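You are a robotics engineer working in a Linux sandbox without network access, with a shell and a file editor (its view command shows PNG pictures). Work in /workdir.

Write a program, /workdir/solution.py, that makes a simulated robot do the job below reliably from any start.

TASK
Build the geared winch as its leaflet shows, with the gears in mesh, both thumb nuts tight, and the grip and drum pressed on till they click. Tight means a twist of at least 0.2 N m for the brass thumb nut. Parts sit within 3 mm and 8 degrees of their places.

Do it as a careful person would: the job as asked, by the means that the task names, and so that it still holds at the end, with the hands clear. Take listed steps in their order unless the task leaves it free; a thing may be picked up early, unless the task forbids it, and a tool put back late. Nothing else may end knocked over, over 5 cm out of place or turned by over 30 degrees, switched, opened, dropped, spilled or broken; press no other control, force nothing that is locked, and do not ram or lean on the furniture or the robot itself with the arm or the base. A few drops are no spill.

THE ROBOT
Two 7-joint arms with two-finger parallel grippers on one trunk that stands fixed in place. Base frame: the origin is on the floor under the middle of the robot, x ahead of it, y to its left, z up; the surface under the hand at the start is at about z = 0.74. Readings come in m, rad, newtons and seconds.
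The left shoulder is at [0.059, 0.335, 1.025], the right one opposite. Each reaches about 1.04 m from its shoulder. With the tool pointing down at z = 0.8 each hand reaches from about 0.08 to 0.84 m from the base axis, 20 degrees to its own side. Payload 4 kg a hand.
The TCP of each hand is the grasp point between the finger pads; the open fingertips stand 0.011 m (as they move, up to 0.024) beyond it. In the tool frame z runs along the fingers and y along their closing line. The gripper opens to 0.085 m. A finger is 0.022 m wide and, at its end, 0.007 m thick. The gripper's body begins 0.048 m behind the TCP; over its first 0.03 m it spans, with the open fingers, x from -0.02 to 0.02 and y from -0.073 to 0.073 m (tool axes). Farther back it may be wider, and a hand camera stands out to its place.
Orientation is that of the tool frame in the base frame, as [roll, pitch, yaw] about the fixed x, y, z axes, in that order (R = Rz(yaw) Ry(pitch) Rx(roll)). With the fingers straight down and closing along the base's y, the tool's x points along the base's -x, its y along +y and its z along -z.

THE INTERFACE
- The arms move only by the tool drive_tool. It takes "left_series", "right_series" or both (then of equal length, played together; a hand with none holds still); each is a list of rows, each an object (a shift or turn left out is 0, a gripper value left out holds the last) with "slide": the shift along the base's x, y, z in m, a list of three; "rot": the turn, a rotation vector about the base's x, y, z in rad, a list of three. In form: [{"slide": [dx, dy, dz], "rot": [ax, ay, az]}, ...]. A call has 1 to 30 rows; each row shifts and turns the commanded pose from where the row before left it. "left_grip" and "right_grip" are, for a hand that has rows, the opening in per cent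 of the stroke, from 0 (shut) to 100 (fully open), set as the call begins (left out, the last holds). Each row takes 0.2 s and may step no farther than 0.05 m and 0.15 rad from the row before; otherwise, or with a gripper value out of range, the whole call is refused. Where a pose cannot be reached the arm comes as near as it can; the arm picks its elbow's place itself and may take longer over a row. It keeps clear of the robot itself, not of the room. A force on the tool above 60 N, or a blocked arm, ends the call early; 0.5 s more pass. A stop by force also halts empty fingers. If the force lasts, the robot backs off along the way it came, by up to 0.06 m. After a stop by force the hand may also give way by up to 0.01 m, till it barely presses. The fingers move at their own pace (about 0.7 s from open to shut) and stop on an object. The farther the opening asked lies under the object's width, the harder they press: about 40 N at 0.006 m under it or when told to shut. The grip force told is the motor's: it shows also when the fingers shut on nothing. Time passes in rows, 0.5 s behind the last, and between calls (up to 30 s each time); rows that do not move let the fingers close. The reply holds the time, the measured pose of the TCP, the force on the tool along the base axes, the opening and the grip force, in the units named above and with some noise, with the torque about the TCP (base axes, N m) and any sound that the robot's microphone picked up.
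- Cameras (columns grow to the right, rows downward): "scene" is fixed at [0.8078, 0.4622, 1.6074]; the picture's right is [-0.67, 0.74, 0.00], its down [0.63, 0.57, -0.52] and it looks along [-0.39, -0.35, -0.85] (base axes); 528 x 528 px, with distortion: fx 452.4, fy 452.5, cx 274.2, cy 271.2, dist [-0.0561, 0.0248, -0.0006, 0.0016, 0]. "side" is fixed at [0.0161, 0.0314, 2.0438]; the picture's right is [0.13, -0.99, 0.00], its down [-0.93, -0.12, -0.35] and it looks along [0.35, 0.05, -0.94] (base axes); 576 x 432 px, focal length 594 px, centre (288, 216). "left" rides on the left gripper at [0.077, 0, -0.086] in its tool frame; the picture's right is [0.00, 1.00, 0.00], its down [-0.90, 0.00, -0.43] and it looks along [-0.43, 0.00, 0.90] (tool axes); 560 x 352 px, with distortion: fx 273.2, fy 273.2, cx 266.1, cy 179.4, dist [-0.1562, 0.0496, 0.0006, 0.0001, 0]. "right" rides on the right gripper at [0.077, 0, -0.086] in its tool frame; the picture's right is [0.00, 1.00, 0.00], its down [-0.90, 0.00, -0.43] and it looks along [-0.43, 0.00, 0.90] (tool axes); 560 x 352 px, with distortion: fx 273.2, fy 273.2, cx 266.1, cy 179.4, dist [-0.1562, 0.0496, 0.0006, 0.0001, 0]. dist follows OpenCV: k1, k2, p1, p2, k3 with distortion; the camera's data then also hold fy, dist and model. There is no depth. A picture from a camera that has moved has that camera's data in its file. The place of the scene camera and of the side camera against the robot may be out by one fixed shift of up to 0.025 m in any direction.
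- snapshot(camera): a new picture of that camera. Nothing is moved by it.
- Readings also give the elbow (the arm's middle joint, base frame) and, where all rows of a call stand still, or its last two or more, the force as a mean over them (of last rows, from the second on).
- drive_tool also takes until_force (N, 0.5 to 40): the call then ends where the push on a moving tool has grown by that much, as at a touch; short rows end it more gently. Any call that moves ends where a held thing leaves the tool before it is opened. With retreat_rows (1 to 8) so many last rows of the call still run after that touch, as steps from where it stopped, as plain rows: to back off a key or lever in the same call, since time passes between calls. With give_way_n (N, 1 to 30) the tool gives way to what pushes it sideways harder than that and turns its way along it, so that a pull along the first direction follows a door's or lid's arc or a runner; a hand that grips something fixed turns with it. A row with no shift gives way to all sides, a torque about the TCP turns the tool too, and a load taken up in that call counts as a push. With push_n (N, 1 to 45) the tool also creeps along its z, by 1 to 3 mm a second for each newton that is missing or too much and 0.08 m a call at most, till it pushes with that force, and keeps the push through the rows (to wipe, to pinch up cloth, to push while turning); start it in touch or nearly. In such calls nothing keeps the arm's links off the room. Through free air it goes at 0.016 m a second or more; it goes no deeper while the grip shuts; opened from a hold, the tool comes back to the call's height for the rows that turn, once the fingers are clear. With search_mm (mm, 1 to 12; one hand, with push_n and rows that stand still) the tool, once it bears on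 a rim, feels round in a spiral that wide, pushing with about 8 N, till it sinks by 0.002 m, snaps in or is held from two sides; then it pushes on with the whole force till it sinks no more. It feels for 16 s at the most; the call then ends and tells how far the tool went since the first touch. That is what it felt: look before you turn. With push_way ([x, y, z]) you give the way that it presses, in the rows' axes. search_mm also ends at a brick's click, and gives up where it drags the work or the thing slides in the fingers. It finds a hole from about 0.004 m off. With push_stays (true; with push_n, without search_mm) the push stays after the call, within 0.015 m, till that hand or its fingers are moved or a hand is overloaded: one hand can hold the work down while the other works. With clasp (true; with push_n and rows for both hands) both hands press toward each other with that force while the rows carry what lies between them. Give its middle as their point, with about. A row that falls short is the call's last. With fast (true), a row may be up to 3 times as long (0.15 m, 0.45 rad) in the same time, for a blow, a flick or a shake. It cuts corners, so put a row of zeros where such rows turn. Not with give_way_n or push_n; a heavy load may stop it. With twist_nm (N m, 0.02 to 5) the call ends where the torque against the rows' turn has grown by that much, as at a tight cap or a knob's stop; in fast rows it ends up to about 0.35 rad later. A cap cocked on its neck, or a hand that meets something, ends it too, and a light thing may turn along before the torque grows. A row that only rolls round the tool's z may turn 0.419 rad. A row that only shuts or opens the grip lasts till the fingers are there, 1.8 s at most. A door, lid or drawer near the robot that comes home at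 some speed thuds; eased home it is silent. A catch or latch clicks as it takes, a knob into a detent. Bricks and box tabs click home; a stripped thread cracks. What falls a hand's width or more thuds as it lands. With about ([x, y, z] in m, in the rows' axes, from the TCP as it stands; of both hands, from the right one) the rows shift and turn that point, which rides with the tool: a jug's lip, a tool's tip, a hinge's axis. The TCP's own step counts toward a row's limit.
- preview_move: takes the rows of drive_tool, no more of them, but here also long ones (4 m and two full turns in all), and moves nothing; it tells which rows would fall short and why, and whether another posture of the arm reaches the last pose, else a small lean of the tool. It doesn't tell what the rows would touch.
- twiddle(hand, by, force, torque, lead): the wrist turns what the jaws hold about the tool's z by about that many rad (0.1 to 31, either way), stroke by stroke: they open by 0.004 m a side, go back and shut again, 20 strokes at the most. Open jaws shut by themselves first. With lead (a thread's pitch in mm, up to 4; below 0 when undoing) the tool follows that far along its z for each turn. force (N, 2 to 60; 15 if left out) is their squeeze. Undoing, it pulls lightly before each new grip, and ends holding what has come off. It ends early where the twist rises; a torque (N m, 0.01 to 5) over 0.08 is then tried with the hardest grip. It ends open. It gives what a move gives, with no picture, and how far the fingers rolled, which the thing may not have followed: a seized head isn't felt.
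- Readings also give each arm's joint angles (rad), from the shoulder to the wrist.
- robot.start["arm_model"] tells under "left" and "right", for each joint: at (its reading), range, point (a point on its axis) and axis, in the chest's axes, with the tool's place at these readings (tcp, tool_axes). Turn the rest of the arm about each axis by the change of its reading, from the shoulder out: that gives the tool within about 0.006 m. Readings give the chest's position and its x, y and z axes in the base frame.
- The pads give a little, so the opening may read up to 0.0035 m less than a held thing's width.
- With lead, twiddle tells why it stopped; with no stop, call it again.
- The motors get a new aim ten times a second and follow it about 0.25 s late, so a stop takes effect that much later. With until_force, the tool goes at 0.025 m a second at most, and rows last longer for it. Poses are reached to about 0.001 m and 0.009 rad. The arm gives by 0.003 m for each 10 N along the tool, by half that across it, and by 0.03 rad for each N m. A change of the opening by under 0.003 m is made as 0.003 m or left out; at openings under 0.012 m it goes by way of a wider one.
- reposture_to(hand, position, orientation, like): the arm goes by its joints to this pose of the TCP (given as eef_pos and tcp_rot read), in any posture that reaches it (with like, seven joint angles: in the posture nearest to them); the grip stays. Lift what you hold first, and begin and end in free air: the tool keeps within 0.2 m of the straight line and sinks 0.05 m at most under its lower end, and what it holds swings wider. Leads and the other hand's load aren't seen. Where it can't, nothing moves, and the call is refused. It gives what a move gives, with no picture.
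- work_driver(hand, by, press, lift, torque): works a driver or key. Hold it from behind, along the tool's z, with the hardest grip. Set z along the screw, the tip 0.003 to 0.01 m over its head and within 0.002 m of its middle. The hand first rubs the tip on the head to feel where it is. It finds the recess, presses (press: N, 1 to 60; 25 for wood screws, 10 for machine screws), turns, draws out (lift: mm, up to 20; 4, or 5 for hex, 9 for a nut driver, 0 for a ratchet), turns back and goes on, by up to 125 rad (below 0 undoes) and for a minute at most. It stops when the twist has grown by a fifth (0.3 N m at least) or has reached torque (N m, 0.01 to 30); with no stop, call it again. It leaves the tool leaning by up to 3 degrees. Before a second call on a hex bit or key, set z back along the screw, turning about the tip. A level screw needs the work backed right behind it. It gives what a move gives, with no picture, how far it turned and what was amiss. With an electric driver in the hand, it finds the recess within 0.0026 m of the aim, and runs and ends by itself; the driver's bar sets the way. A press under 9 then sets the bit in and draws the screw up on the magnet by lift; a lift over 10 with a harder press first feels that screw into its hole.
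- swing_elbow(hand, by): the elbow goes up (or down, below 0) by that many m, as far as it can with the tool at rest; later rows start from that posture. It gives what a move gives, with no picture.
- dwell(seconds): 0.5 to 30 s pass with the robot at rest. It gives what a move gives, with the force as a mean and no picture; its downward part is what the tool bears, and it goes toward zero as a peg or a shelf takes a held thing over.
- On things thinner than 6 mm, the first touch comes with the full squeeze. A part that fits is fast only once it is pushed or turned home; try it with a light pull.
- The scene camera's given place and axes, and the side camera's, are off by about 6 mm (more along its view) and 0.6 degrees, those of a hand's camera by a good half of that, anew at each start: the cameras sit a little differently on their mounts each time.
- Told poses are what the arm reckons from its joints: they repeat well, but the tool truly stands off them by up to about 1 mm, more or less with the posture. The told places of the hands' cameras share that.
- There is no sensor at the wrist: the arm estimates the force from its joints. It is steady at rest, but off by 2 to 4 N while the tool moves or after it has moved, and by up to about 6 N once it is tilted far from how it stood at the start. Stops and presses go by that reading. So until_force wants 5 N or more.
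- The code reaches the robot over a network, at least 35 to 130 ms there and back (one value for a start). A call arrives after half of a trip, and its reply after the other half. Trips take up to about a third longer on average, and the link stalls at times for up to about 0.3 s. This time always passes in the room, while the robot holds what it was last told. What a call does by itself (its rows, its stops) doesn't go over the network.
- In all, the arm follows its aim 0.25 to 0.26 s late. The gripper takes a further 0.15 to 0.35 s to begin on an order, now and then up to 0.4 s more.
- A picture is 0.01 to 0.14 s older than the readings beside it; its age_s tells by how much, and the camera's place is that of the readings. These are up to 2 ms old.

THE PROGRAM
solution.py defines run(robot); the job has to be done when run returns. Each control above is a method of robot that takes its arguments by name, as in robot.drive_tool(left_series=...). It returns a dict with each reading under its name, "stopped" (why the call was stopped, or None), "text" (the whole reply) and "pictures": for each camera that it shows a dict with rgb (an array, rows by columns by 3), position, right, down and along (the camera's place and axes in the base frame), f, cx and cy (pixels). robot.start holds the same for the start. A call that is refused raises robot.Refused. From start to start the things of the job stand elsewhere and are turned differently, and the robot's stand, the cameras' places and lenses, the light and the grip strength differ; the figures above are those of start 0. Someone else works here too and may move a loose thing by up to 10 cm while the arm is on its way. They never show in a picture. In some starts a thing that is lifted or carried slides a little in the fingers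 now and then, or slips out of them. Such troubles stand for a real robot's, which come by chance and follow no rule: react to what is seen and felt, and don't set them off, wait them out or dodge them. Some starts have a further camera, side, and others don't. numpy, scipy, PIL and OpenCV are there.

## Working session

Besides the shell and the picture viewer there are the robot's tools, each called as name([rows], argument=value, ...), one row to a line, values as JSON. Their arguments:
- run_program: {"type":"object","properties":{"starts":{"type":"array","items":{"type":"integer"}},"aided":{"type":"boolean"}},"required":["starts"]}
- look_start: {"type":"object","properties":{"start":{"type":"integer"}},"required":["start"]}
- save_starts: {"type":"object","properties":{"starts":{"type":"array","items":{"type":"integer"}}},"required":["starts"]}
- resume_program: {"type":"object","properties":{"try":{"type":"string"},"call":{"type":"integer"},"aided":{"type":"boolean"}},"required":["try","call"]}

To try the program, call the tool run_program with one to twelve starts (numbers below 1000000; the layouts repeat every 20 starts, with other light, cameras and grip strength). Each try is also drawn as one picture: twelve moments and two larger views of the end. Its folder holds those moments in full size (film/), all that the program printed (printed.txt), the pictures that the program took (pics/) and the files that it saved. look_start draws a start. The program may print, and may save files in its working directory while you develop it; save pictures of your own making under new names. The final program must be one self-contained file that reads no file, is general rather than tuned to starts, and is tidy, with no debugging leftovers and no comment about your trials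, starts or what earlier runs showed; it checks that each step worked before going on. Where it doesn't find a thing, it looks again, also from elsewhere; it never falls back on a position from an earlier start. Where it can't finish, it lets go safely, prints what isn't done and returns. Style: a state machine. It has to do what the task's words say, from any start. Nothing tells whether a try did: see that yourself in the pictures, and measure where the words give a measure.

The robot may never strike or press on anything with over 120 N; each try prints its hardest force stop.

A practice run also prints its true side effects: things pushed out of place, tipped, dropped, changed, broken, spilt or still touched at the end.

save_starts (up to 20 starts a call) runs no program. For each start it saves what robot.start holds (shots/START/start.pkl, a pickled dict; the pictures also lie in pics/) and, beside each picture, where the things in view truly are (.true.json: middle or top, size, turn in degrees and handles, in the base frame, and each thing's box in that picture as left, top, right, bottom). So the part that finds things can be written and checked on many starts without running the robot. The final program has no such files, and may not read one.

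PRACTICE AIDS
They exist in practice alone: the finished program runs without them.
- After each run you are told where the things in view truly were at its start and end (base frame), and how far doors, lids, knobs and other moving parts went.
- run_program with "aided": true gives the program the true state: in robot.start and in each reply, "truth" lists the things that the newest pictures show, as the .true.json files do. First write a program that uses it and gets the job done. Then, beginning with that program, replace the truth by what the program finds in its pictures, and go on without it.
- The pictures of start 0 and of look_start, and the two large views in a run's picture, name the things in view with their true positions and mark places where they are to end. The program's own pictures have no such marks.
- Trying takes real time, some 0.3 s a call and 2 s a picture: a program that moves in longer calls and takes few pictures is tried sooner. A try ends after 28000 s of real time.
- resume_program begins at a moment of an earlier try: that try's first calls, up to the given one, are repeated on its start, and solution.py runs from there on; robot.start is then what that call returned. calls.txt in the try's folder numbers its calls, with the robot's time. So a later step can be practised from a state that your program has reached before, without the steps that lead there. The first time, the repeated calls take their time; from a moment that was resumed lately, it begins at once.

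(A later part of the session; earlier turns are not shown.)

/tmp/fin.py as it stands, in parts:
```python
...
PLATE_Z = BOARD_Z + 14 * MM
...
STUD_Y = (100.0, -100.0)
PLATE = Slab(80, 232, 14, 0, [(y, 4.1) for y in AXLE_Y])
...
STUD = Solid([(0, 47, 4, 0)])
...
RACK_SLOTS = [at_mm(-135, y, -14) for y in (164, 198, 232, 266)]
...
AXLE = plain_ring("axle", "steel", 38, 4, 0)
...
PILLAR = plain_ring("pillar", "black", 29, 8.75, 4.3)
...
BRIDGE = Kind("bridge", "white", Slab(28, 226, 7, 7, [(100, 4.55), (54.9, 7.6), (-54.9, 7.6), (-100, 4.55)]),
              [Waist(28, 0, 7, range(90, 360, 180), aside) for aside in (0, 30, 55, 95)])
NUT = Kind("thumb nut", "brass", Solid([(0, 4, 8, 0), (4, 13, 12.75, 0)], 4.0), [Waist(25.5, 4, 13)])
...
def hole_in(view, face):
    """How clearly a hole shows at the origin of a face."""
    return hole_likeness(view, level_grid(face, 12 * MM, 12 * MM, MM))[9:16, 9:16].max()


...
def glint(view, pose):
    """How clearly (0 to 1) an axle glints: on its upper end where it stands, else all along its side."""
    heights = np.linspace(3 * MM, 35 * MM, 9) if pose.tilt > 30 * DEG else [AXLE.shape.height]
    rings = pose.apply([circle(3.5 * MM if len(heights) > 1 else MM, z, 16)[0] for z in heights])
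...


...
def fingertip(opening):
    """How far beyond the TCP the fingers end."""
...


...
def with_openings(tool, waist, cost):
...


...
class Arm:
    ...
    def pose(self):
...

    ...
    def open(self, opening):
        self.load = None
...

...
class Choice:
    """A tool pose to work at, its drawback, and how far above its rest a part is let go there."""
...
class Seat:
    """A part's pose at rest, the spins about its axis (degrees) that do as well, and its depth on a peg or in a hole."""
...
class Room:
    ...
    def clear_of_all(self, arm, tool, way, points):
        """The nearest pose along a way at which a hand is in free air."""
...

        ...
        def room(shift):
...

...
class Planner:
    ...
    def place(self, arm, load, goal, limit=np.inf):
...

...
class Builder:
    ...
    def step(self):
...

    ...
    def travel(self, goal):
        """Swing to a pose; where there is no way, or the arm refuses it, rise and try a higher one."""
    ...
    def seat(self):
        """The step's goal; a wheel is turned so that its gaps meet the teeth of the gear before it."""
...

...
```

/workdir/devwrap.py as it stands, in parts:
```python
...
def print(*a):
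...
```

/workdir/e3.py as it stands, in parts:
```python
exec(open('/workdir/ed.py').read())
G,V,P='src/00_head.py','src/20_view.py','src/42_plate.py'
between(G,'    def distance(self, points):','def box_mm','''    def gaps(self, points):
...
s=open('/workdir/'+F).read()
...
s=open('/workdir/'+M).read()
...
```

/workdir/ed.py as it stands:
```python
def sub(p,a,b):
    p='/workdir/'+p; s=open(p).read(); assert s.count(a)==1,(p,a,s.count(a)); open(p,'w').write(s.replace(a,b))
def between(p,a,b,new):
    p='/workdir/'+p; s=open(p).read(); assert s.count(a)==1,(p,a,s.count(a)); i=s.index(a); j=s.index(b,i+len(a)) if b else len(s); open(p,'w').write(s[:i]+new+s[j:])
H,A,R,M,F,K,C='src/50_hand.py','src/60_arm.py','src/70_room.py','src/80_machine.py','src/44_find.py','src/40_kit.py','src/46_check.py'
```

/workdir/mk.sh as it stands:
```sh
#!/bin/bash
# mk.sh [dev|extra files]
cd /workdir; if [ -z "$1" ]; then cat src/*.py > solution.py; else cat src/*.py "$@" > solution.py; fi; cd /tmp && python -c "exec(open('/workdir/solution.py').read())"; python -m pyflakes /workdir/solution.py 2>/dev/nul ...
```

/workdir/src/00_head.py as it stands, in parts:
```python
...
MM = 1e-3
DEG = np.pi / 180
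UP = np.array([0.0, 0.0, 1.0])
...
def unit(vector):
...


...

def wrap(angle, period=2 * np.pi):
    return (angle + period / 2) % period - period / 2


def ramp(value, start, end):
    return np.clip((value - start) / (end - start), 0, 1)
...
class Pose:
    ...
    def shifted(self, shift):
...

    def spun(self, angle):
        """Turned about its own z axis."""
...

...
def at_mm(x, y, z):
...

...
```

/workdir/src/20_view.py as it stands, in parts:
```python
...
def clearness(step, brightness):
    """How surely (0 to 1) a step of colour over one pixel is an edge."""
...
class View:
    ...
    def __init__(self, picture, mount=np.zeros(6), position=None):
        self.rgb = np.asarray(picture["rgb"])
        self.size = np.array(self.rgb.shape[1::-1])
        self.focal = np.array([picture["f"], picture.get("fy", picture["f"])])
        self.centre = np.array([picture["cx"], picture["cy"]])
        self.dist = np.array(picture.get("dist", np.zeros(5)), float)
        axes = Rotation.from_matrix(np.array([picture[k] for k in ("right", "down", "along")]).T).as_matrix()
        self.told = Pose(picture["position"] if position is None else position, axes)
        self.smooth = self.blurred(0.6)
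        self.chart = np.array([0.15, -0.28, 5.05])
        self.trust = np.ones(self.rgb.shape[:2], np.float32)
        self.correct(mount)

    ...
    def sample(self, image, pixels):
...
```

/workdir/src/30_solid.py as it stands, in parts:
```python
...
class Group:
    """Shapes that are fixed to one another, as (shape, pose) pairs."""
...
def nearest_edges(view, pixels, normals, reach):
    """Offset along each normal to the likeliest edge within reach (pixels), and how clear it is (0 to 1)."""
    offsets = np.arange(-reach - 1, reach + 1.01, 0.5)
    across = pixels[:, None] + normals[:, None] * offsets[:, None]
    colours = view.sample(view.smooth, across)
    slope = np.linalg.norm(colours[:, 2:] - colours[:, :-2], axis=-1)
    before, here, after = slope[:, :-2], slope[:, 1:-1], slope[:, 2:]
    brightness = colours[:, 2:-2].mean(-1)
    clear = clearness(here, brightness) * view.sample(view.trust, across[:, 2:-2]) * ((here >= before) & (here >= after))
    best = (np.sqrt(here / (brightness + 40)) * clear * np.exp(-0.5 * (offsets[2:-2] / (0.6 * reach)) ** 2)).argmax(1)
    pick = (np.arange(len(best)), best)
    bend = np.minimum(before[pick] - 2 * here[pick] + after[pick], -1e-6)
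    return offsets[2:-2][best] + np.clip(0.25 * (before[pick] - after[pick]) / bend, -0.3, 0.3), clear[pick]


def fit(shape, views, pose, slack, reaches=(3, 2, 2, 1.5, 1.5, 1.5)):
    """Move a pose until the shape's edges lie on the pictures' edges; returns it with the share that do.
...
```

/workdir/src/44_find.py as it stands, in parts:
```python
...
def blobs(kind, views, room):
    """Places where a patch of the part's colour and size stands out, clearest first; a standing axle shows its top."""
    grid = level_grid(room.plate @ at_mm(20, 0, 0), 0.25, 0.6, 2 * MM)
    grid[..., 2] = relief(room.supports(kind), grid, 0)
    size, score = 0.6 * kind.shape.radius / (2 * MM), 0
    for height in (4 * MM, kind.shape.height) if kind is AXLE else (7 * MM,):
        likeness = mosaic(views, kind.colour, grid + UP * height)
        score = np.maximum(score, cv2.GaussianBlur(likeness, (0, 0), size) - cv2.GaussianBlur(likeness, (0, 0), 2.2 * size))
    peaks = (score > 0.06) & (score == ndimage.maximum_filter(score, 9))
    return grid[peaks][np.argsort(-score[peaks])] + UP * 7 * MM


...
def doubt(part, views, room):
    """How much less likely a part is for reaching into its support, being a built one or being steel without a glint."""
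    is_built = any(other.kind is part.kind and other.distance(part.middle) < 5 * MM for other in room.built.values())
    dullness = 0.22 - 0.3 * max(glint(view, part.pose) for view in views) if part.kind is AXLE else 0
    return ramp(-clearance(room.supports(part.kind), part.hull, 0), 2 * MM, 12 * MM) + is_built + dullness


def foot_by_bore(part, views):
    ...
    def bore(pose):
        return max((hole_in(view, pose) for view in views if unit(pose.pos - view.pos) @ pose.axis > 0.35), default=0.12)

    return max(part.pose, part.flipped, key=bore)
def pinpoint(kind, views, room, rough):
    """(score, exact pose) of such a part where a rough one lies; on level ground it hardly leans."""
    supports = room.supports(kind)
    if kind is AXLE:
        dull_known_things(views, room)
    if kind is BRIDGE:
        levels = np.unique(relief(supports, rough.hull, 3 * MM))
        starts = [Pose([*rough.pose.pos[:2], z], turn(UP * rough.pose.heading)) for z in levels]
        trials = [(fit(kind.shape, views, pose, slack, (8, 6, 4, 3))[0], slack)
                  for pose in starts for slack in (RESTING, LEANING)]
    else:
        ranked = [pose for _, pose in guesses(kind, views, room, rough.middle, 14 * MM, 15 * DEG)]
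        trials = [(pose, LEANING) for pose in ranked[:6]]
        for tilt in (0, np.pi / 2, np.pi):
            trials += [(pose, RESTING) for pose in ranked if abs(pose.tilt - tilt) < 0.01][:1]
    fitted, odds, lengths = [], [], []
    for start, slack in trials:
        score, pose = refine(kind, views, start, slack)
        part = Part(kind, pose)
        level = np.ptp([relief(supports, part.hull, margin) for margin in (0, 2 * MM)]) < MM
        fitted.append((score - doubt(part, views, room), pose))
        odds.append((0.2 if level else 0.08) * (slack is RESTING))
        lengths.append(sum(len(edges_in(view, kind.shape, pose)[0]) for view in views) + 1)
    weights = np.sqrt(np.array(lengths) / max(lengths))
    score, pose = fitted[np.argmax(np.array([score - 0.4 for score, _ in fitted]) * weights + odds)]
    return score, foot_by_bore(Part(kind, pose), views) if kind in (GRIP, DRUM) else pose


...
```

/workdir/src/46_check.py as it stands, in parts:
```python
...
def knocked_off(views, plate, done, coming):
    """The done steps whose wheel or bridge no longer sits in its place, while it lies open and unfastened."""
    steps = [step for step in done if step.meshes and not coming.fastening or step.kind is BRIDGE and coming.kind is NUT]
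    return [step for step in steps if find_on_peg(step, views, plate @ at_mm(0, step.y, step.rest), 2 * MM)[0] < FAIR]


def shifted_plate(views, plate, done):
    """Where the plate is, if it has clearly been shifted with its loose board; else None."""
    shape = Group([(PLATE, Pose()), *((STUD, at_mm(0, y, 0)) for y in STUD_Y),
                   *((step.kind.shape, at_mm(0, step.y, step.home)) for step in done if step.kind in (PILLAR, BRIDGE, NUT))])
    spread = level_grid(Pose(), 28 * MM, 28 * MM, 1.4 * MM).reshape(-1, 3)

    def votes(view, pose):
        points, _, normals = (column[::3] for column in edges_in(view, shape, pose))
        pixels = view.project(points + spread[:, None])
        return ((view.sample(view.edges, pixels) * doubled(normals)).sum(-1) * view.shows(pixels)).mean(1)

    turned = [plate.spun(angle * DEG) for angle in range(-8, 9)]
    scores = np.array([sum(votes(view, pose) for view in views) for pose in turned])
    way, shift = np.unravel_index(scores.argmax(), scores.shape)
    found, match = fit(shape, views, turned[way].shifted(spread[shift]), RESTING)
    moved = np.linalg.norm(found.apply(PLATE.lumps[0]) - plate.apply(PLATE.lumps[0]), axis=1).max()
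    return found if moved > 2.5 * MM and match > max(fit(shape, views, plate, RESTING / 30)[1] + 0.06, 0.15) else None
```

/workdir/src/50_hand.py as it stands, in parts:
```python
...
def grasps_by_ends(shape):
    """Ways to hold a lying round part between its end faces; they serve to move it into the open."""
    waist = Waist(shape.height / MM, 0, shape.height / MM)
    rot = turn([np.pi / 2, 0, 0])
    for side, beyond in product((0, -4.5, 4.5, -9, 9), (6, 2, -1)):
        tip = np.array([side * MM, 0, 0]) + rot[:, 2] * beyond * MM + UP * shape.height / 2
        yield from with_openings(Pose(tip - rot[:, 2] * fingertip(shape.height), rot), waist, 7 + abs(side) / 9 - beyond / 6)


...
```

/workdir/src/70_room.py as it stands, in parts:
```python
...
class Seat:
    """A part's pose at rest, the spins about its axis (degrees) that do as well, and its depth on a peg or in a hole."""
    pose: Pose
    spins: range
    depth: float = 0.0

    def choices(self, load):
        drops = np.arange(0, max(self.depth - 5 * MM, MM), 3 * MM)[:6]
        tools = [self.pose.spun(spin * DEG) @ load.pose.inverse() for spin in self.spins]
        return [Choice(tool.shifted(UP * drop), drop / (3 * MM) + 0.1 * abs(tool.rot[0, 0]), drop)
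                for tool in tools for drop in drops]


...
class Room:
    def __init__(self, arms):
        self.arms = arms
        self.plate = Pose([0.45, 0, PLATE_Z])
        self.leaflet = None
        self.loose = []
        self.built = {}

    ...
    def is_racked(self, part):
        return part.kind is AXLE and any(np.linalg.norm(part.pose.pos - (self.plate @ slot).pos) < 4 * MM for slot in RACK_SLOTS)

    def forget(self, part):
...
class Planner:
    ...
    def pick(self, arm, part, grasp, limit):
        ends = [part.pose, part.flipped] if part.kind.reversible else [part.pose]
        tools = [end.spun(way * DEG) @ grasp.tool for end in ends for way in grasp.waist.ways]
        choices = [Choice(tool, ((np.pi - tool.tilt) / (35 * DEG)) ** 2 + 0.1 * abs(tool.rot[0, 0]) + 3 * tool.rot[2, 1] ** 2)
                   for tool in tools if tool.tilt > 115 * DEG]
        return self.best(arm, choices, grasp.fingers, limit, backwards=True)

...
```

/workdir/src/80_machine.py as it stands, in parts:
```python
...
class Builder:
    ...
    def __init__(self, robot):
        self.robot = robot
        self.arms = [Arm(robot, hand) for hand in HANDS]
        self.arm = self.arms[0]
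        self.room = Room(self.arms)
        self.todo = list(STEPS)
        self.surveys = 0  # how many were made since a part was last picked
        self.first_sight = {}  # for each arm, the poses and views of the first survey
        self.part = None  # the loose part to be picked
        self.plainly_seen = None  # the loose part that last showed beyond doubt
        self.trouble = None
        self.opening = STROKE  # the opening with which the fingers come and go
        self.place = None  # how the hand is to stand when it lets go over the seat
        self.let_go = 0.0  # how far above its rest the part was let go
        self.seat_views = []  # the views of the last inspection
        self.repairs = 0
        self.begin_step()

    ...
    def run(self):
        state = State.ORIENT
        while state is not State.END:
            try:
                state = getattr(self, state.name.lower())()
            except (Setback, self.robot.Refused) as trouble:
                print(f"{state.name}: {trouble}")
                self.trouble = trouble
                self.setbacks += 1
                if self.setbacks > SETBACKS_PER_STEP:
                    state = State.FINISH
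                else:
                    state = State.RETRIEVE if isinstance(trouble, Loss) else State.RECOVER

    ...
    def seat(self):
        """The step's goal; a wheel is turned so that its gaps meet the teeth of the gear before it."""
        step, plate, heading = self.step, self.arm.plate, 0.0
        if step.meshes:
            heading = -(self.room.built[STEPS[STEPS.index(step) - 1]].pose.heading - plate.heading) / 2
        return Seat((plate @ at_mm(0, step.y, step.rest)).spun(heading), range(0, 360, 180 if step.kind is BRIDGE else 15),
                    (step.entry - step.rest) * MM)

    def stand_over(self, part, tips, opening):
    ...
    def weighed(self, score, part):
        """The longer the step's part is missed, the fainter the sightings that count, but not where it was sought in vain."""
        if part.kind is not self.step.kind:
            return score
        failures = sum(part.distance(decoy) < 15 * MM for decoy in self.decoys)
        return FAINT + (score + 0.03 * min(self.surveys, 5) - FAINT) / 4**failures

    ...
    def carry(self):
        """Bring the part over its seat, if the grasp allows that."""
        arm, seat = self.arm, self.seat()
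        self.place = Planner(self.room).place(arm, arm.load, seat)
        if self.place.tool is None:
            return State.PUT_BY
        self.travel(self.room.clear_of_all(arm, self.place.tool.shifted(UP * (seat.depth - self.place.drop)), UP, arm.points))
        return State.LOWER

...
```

```bash
cd /workdir; cat > e1.py <<'E'
from ed import *
S='src/30_solid.py'; V='src/20_view.py'; O='src/00_head.py'
sub(O,'''def wrap(angle, period=2 * np.pi):
    return (angle + period / 2) % period - period / 2


''','')
sub(V,'self.chart = np.array([0.15, -0.28, 5.05])','self.chart = np.array([0.15, -0.28, 5.05])  # the chroma of pale wood')
sub(S,'''    clear = clearness(here, brightness) * view.sample(view.trust, across[:, 2:-2]) * ((here >= before) & (here >= after))
''','''    is_peak = (here >= before) & (here >= after)
    clear = clearness(here, brightness) * view.sample(view.trust, across[:, 2:-2]) * is_peak
''')
sub(F,'''        score = np.maximum(score, cv2.GaussianBlur(likeness, (0, 0), size) - cv2.GaussianBlur(likeness, (0, 0), 2.2 * size))
''','''        patch, around = (cv2.GaussianBlur(likeness, (0, 0), sigma) for sigma in (size, 2.2 * size))
        score = np.maximum(score, patch - around)
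''')
sub(F,'"""How much less likely a part is for reaching into its support, being a built one or being steel without a glint."""',
      '"""How much less likely a part is for reaching into its support, being a built one or being dull for steel."""')
sub(F,'''        return max((hole_in(view, pose) for view in views if unit(pose.pos - view.pos) @ pose.axis > 0.35), default=0.12)
''','''        facing = [view for view in views if unit(pose.pos - view.pos) @ pose.axis > 0.35]
        return max((hole_in(view, pose) for view in facing), default=0.12)
''')
p='/workdir/'+F; s=open(p).read(); open(p,'w').write(s.replace('trials = [(fit(kind.shape, views, pose, slack, (8, 6, 4, 3))[0], slack)\n                  for pose in starts','candidates = [(fit(kind.shape, views, pose, slack, (8, 6, 4, 3))[0], slack)\n                      for pose in flat').replace('        starts = [Pose([*rough.pose.pos[:2], z]','        flat = [Pose([*rough.pose.pos[:2], z]').replace('trials','candidates'))
sub(C,'''    steps = [step for step in done if step.meshes and not coming.fastening or step.kind is BRIDGE and coming.kind is NUT]
''','''    steps = [step for step in done
             if (step.meshes and not coming.fastening) or (step.kind is BRIDGE and coming.kind is NUT)]
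''')
sub(C,'''    shape = Group([(PLATE, Pose()), *((STUD, at_mm(0, y, 0)) for y in STUD_Y),
                   *((step.kind.shape, at_mm(0, step.y, step.home)) for step in done if step.kind in (PILLAR, BRIDGE, NUT))])
''','''    frame = [(step.kind.shape, at_mm(0, step.y, step.home)) for step in done if step.kind in (PILLAR, BRIDGE, NUT)]
    shape = Group([(PLATE, Pose()), *((STUD, at_mm(0, y, 0)) for y in STUD_Y), *frame])
''')
sub(H,'''        yield from with_openings(Pose(tip - rot[:, 2] * fingertip(shape.height), rot), waist, 7 + abs(side) / 9 - beyond / 6)
''','''        tool = Pose(tip - rot[:, 2] * fingertip(shape.height), rot)
        yield from with_openings(tool, waist, 7 + abs(side) / 9 - beyond / 6)
''')
sub(R,'''"""A part's pose at rest, the spins about its axis (degrees) that do as well, and its depth on a peg or in a hole."""''',
      '''"""A part's pose at rest, the spins about its axis (degrees) that do as well, and its depth on its peg or hole."""''')
sub(R,'''        return part.kind is AXLE and any(np.linalg.norm(part.pose.pos - (self.plate @ slot).pos) < 4 * MM for slot in RACK_SLOTS)
''','''        slots = [(self.plate @ slot).pos for slot in RACK_SLOTS]
        return part.kind is AXLE and np.linalg.norm(slots - part.pose.pos, axis=1).min() < 4 * MM
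''')
sub(R,'''        choices = [Choice(tool, ((np.pi - tool.tilt) / (35 * DEG)) ** 2 + 0.1 * abs(tool.rot[0, 0]) + 3 * tool.rot[2, 1] ** 2)
                   for tool in tools if tool.tilt > 115 * DEG]
''','''        leans = [(np.pi - tool.tilt) / DEG for tool in tools]
        choices = [Choice(tool, (lean / 35) ** 2 + 0.1 * abs(tool.rot[0, 0]) + 3 * tool.rot[2, 1] ** 2)
                   for tool, lean in zip(tools, leans) if lean < 65]
''')
sub(R,'self.plate = Pose([0.45, 0, PLATE_Z])','self.plate = Pose([0.45, 0, PLATE_Z])  # until it is found, this only keeps the hands off the bench')
sub(M,'''        return Seat((plate @ at_mm(0, step.y, step.rest)).spun(heading), range(0, 360, 180 if step.kind is BRIDGE else 15),
                    (step.entry - step.rest) * MM)
''','''        spins = range(0, 360, 180 if step.kind is BRIDGE else 15)
        return Seat((plate @ at_mm(0, step.y, step.rest)).spun(heading), spins, (step.entry - step.rest) * MM)
''')
sub(M,'''"""The longer the step's part is missed, the fainter the sightings that count, but not where it was sought in vain."""''',
      '''"""The longer the step's part is missed, the fainter the sightings that count, except where it proved absent."""''')
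sub(M,'''        self.travel(self.room.clear_of_all(arm, self.place.tool.shifted(UP * (seat.depth - self.place.drop)), UP, arm.points))
''','''        at_entry = self.place.tool.shifted(UP * (seat.depth - self.place.drop))
        self.travel(self.room.clear_of_all(arm, at_entry, UP, arm.points))
''')
sub(M,'''        self.robot = robot
        self.arms =''','''        self.robot = robot
        self.mishaps = (Setback, robot.Refused, ValueError, cv2.error)  # the last two: pictures that give no result
        self.arms =''')
sub(M,'''            except (Setback, self.robot.Refused) as trouble:
                print(f"{state.name}''','''            except self.mishaps as trouble:
                print(f"{state.name}''')
sub(M,'''        except (Setback, self.robot.Refused) as trouble:
            print(f"FINISH''','''        except self.mishaps as trouble:
            print(f"FINISH''')
E
PYTHONPATH=. python e1.py; awk 'length>120{print FILENAME":"FNR": "length": "$0}' src/*.py; diff -r src_bak6 src | head -150; grep -n 'wrap(' dev*.py mock*.py 2>/dev/null | head; cat mm.sh; sed -n 80,200p devwrap.py | cut -c1-260
```

```text
diff -r src_bak6/00_head.py src/00_head.py
40,43d39
< def wrap(angle, period=2 * np.pi):
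<     return (angle + period / 2) % period - period / 2
< 
< 
diff -r src_bak6/20_view.py src/20_view.py
28c28
<         self.chart = np.array([0.15, -0.28, 5.05])
---
>         self.chart = np.array([0.15, -0.28, 5.05])  # the chroma of pale wood
diff -r src_bak6/30_solid.py src/30_solid.py
156c156,157
<     clear = clearness(here, brightness) * view.sample(view.trust, across[:, 2:-2]) * ((here >= before) & (here >= after))
---
>     is_peak = (here >= before) & (here >= after)
>     clear = clearness(here, brightness) * view.sample(view.trust, across[:, 2:-2]) * is_peak
diff -r src_bak6/44_find.py src/44_find.py
64c64,65
<         score = np.maximum(score, cv2.GaussianBlur(likeness, (0, 0), size) - cv2.GaussianBlur(likeness, (0, 0), 2.2 * size))
---
>         patch, around = (cv2.GaussianBlur(likeness, (0, 0), sigma) for sigma in (size, 2.2 * size))
>         score = np.maximum(score, patch - around)
140c141
<     """How much less likely a part is for reaching into its support, being a built one or being steel without a glint."""
---
>     """How much less likely a part is for reaching into its support, being a built one or being dull for steel."""
149c150,151
<         return max((hole_in(view, pose) for view in views if unit(pose.pos - view.pos) @ pose.axis > 0.35), default=0.12)
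---
>         facing = [view for view in views if unit(pose.pos - view.pos) @ pose.axis > 0.35]
>         return max((hole_in(view, pose) for view in facing), default=0.12)
161,163c163,165
<         starts = [Pose([*rough.pose.pos[:2], z], turn(UP * rough.pose.heading)) for z in levels]
<         trials = [(fit(kind.shape, views, pose, slack, (8, 6, 4, 3))[0], slack)
<                   for pose in starts for slack in (RESTING, LEANING)]
---
>         flat = [Pose([*rough.pose.pos[:2], z], turn(UP * rough.pose.heading)) for z in levels]
>         candidates = [(fit(kind.shape, views, pose, slack, (8, 6, 4, 3))[0], slack)
>                       for pose in flat for slack in (RESTING, LEANING)]
166c168
<         trials = [(pose, LEANING) for pose in ranked[:6]]
---
>         candidates = [(pose, LEANING) for pose in ranked[:6]]
168c170
<             trials += [(pose, RESTING) for pose in ranked if abs(pose.tilt - tilt) < 0.01][:1]
---
>             candidates += [(pose, RESTING) for pose in ranked if abs(pose.tilt - tilt) < 0.01][:1]
170c172
<     for start, slack in trials:
---
>     for start, slack in candidates:
diff -r src_bak6/46_check.py src/46_check.py
15c15,16
<     steps = [step for step in done if step.meshes and not coming.fastening or step.kind is BRIDGE and coming.kind is NUT]
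---
>     steps = [step for step in done
>              if (step.meshes and not coming.fastening) or (step.kind is BRIDGE and coming.kind is NUT)]
21,22c22,23
<     shape = Group([(PLATE, Pose()), *((STUD, at_mm(0, y, 0)) for y in STUD_Y),
<                    *((step.kind.shape, at_mm(0, step.y, step.home)) for step in done if step.kind in (PILLAR, BRIDGE, NUT))])
---
>     frame = [(step.kind.shape, at_mm(0, step.y, step.home)) for step in done if step.kind in (PILLAR, BRIDGE, NUT)]
>     shape = Group([(PLATE, Pose()), *((STUD, at_mm(0, y, 0)) for y in STUD_Y), *frame])
diff -r src_bak6/50_hand.py src/50_hand.py
89c89,90
<         yield from with_openings(Pose(tip - rot[:, 2] * fingertip(shape.height), rot), waist, 7 + abs(side) / 9 - beyond / 6)
---
>         tool = Pose(tip - rot[:, 2] * fingertip(shape.height), rot)
>         yield from with_openings(tool, waist, 7 + abs(side) / 9 - beyond / 6)
diff -r src_bak6/70_room.py src/70_room.py
20c20
<     """A part's pose at rest, the spins about its axis (degrees) that do as well, and its depth on a peg or in a hole."""
---
>     """A part's pose at rest, the spins about its axis (degrees) that do as well, and its depth on its peg or hole."""
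50c50
<         self.plate = Pose([0.45, 0, PLATE_Z])
---
>         self.plate = Pose([0.45, 0, PLATE_Z])  # until it is found, this only keeps the hands off the bench
73c73,74
<         return part.kind is AXLE and any(np.linalg.norm(part.pose.pos - (self.plate @ slot).pos) < 4 * MM for slot in RACK_SLOTS)
---
>         slots = [(self.plate @ slot).pos for slot in RACK_SLOTS]
>         return part.kind is AXLE and np.linalg.norm(slots - part.pose.pos, axis=1).min() < 4 * MM
210,211c211,213
<         choices = [Choice(tool, ((np.pi - tool.tilt) / (35 * DEG)) ** 2 + 0.1 * abs(tool.rot[0, 0]) + 3 * tool.rot[2, 1] ** 2)
<                    for tool in tools if tool.tilt > 115 * DEG]
---
>         leans = [(np.pi - tool.tilt) / DEG for tool in tools]
>         choices = [Choice(tool, (lean / 35) ** 2 + 0.1 * abs(tool.rot[0, 0]) + 3 * tool.rot[2, 1] ** 2)
>                    for tool, lean in zip(tools, leans) if lean < 65]
diff -r src_bak6/80_machine.py src/80_machine.py
39a40
>         self.mishaps = (Setback, robot.Refused, ValueError, cv2.error)  # the last two: pictures that give no result
69c70
<             except (Setback, self.robot.Refused) as trouble:
---
>             except self.mishaps as trouble:
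142,143c143,144
<         return Seat((plate @ at_mm(0, step.y, step.rest)).spun(heading), range(0, 360, 180 if step.kind is BRIDGE else 15),
<                     (step.entry - step.rest) * MM)
---
>         spins = range(0, 360, 180 if step.kind is BRIDGE else 15)
>         return Seat((plate @ at_mm(0, step.y, step.rest)).spun(heading), spins, (step.entry - step.rest) * MM)
223c224
<         """The longer the step's part is missed, the fainter the sightings that count, but not where it was sought in vain."""
---
>         """The longer the step's part is missed, the fainter the sightings that count, except where it proved absent."""
327c328,329
<         self.travel(self.room.clear_of_all(arm, self.place.tool.shifted(UP * (seat.depth - self.place.drop)), UP, arm.points))
---
>         at_entry = self.place.tool.shifted(UP * (seat.depth - self.place.drop))
>         self.travel(self.room.clear_of_all(arm, at_entry, UP, arm.points))
497c499
<         except (Setback, self.robot.Refused) as trouble:
---
>         except self.mishaps as trouble:
cd /workdir; python mock.py 0 1 2 3 4 5 6 7 8 9 > /tmp/a0 2>&1 & python mock.py 10 11 12 13 14 15 16 17 18 19 > /tmp/a1 2>&1; wait; cat /tmp/a0 /tmp/a1 | grep -v "winch is built" | grep -v "\[\]$" | cut -c1-260
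        k=17-len(s.todo)
        if name=='lower' and 'truth' in s.robot.start:
            s.arm.look(); _L('    in hand',_pp(s.arm.load.kind,s.arm.pose@s.arm.load.pose))
        if name=='carry' and k in _D.drops and Planner(s.room).place(s.arm,s.arm.load,s.seat()).tool is not None:
            _D.drops.remove(k); a=s.arm; way=(s.seat().pose.pos-a.aim.pos)*[1,1,0]; fr=_D.rng.uniform(.05,1.05)
            way=(s.room.plate.apply([_D.rng.choice([-1,1])*_D.rng.uniform(.015,.04),np.clip(s.step.y*MM+_D.rng.uniform(-.07,.07),-.11,.11),0])-(a.aim@a.load.pose).pos)*[1,1,0] if _ONPLATE else way
            fr=1 if _ONPLATE else fr; g=s.room.clear_of_all(a,a.aim.shifted(way*fr+np.r_[_D.rng.uniform(-1,1,2)*_JIT,0]),UP,a.points); g=g if a.can_glide([a.aim,g]) else a.aim; s.travel(g); _L('FORCED DROP',fr,g.pos*1e3)
            a.glide(g.shifted(unit(way)*(.001 if _ONPLATE else .03)),10*MM,**{a.hand+'_grip':(a.load.grasp.waist.width+5)/.85})
        if name=='next' and k in _D.spoil:
            sh=_D.spoil.pop(k); st=s.step; p=s.part=s.room.built[st]; s.perched=True; s.pick(); a=s.arm
            z=(a.aim@a.load.pose).pos[2]-PLATE_Z; a.glide(a.aim.shifted(np.array([sh[0]*MM,sh[1]*MM,sh[2]*MM-z])),5*MM,until_force=8); _L('SPOILT',k); a.open(s.opening); s.withdraw(); s.room.built[st]=p
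            s.setbacks=0; s.put_downs=0; r=f(s); s.setbacks=1; return r
        r=f(s)
        if name=='next' and 17-len(s.todo)>=_D.stop: return State.FINISH
        if name=='lower': _L('    lower end let_go %.1f drop %.0f'%(s.let_go*1e3,s.place.drop*1e3))
        return r
    setattr(Builder,name,g)
for _s in State:
    if _s is not State.END: _hook(_s.name.lower())
def run(robot):
    _D.B=Builder(_Proxy(robot))
    if 'truth' in robot.start:
        T=np.array([t['centre'][:2] for t in robot.start['truth']]); lay=max(_LAY,key=lambda n:sum(np.linalg.norm(T-c,axis=1).min()<.002 for c in _LAY[n])/len(_LAY[n]))
        _D.drops=list(_DROPS.get(lay,())); _D.stop=_STOPS.get(lay,99); _D.spoil=dict(_SPOIL.get(lay,{})); _D.rng=np.random.default_rng(lay+_SEED); _L('layout',lay,_D.drops)
    try: _D.B.run()
    except Exception: _L(_tb.format_exc()); _bi.print(_tb.format_exc()[-600:])
    finally:
        _flush(); _L('maxrss',_rs.getrusage(0).ru_maxrss//1024)
```

```bash
cd /workdir; bash mk.sh; timeout 570 bash mm.sh; echo rc $?; grep -c 'winch is built' /tmp/a0 /tmp/a1; tail -3 solution.py; wc solution.py
```

```text
1 t1129 {'r': 150, 'd': 272, 's': 100} 35s ['yellow  r c2.3 lean30 tilt14 0s']
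3 t1107 {'r': 149, 'd': 270, 's': 98} 33s ['short s l c1.9 lean10 tilt10 1s']
4 t1178 {'r': 155, 'd': 276, 's': 104} 40s ['green d r c2.0 lean20 tilt6 0s', 'pillar l c5.4 lean50 tilt40 2s']
7 t1151 {'r': 152, 'd': 274, 's': 102} 29s ['tall sp l c5.2 lean30 tilt60 2s', 'yellow  r c2.2 lean30 tilt10 0s']
8 t1142 {'r': 151, 'd': 274, 's': 102} 26s ['green d r c1.9 lean20 tilt5 0s']
9 t1191 {'r': 155, 'd': 276, 's': 104} 32s ['short s l c1.8 lean10 tilt10 1s', 'pillar l c5.8 lean30 tilt60 3s']
10 t1157 {'r': 152, 'd': 272, 's': 100} 36s ['pillar r c4.3 lean50 tilt40 1s']
11 t1155 {'r': 155, 'd': 274, 's': 102} 30s ['thumb n l c3.8 lean50 tilt40 1s']
12 t1212 {'r': 155, 'd': 278, 's': 106} 33s ['short s l c7.0 lean30 tilt60 2s', 'blue do r c1.9 lean20 tilt6 0s', 'yellow  r c1.6 lean20 tilt6 0s']
16 t1148 {'r': 157, 'd': 276, 's': 104} 35s ['short s l c8.0 lean60 tilt30 2s', 'thumb n l c2.8 lean50 tilt12 1s']
18 t1117 {'r': 147, 'd': 270, 's': 98} 37s ['short s l c1.4 lean0 tilt0 1s']
rc 0
/tmp/a0:10
/tmp/a1:10

def run(robot):
    Builder(robot).run()
 1949 11586 93597 solution.py
```

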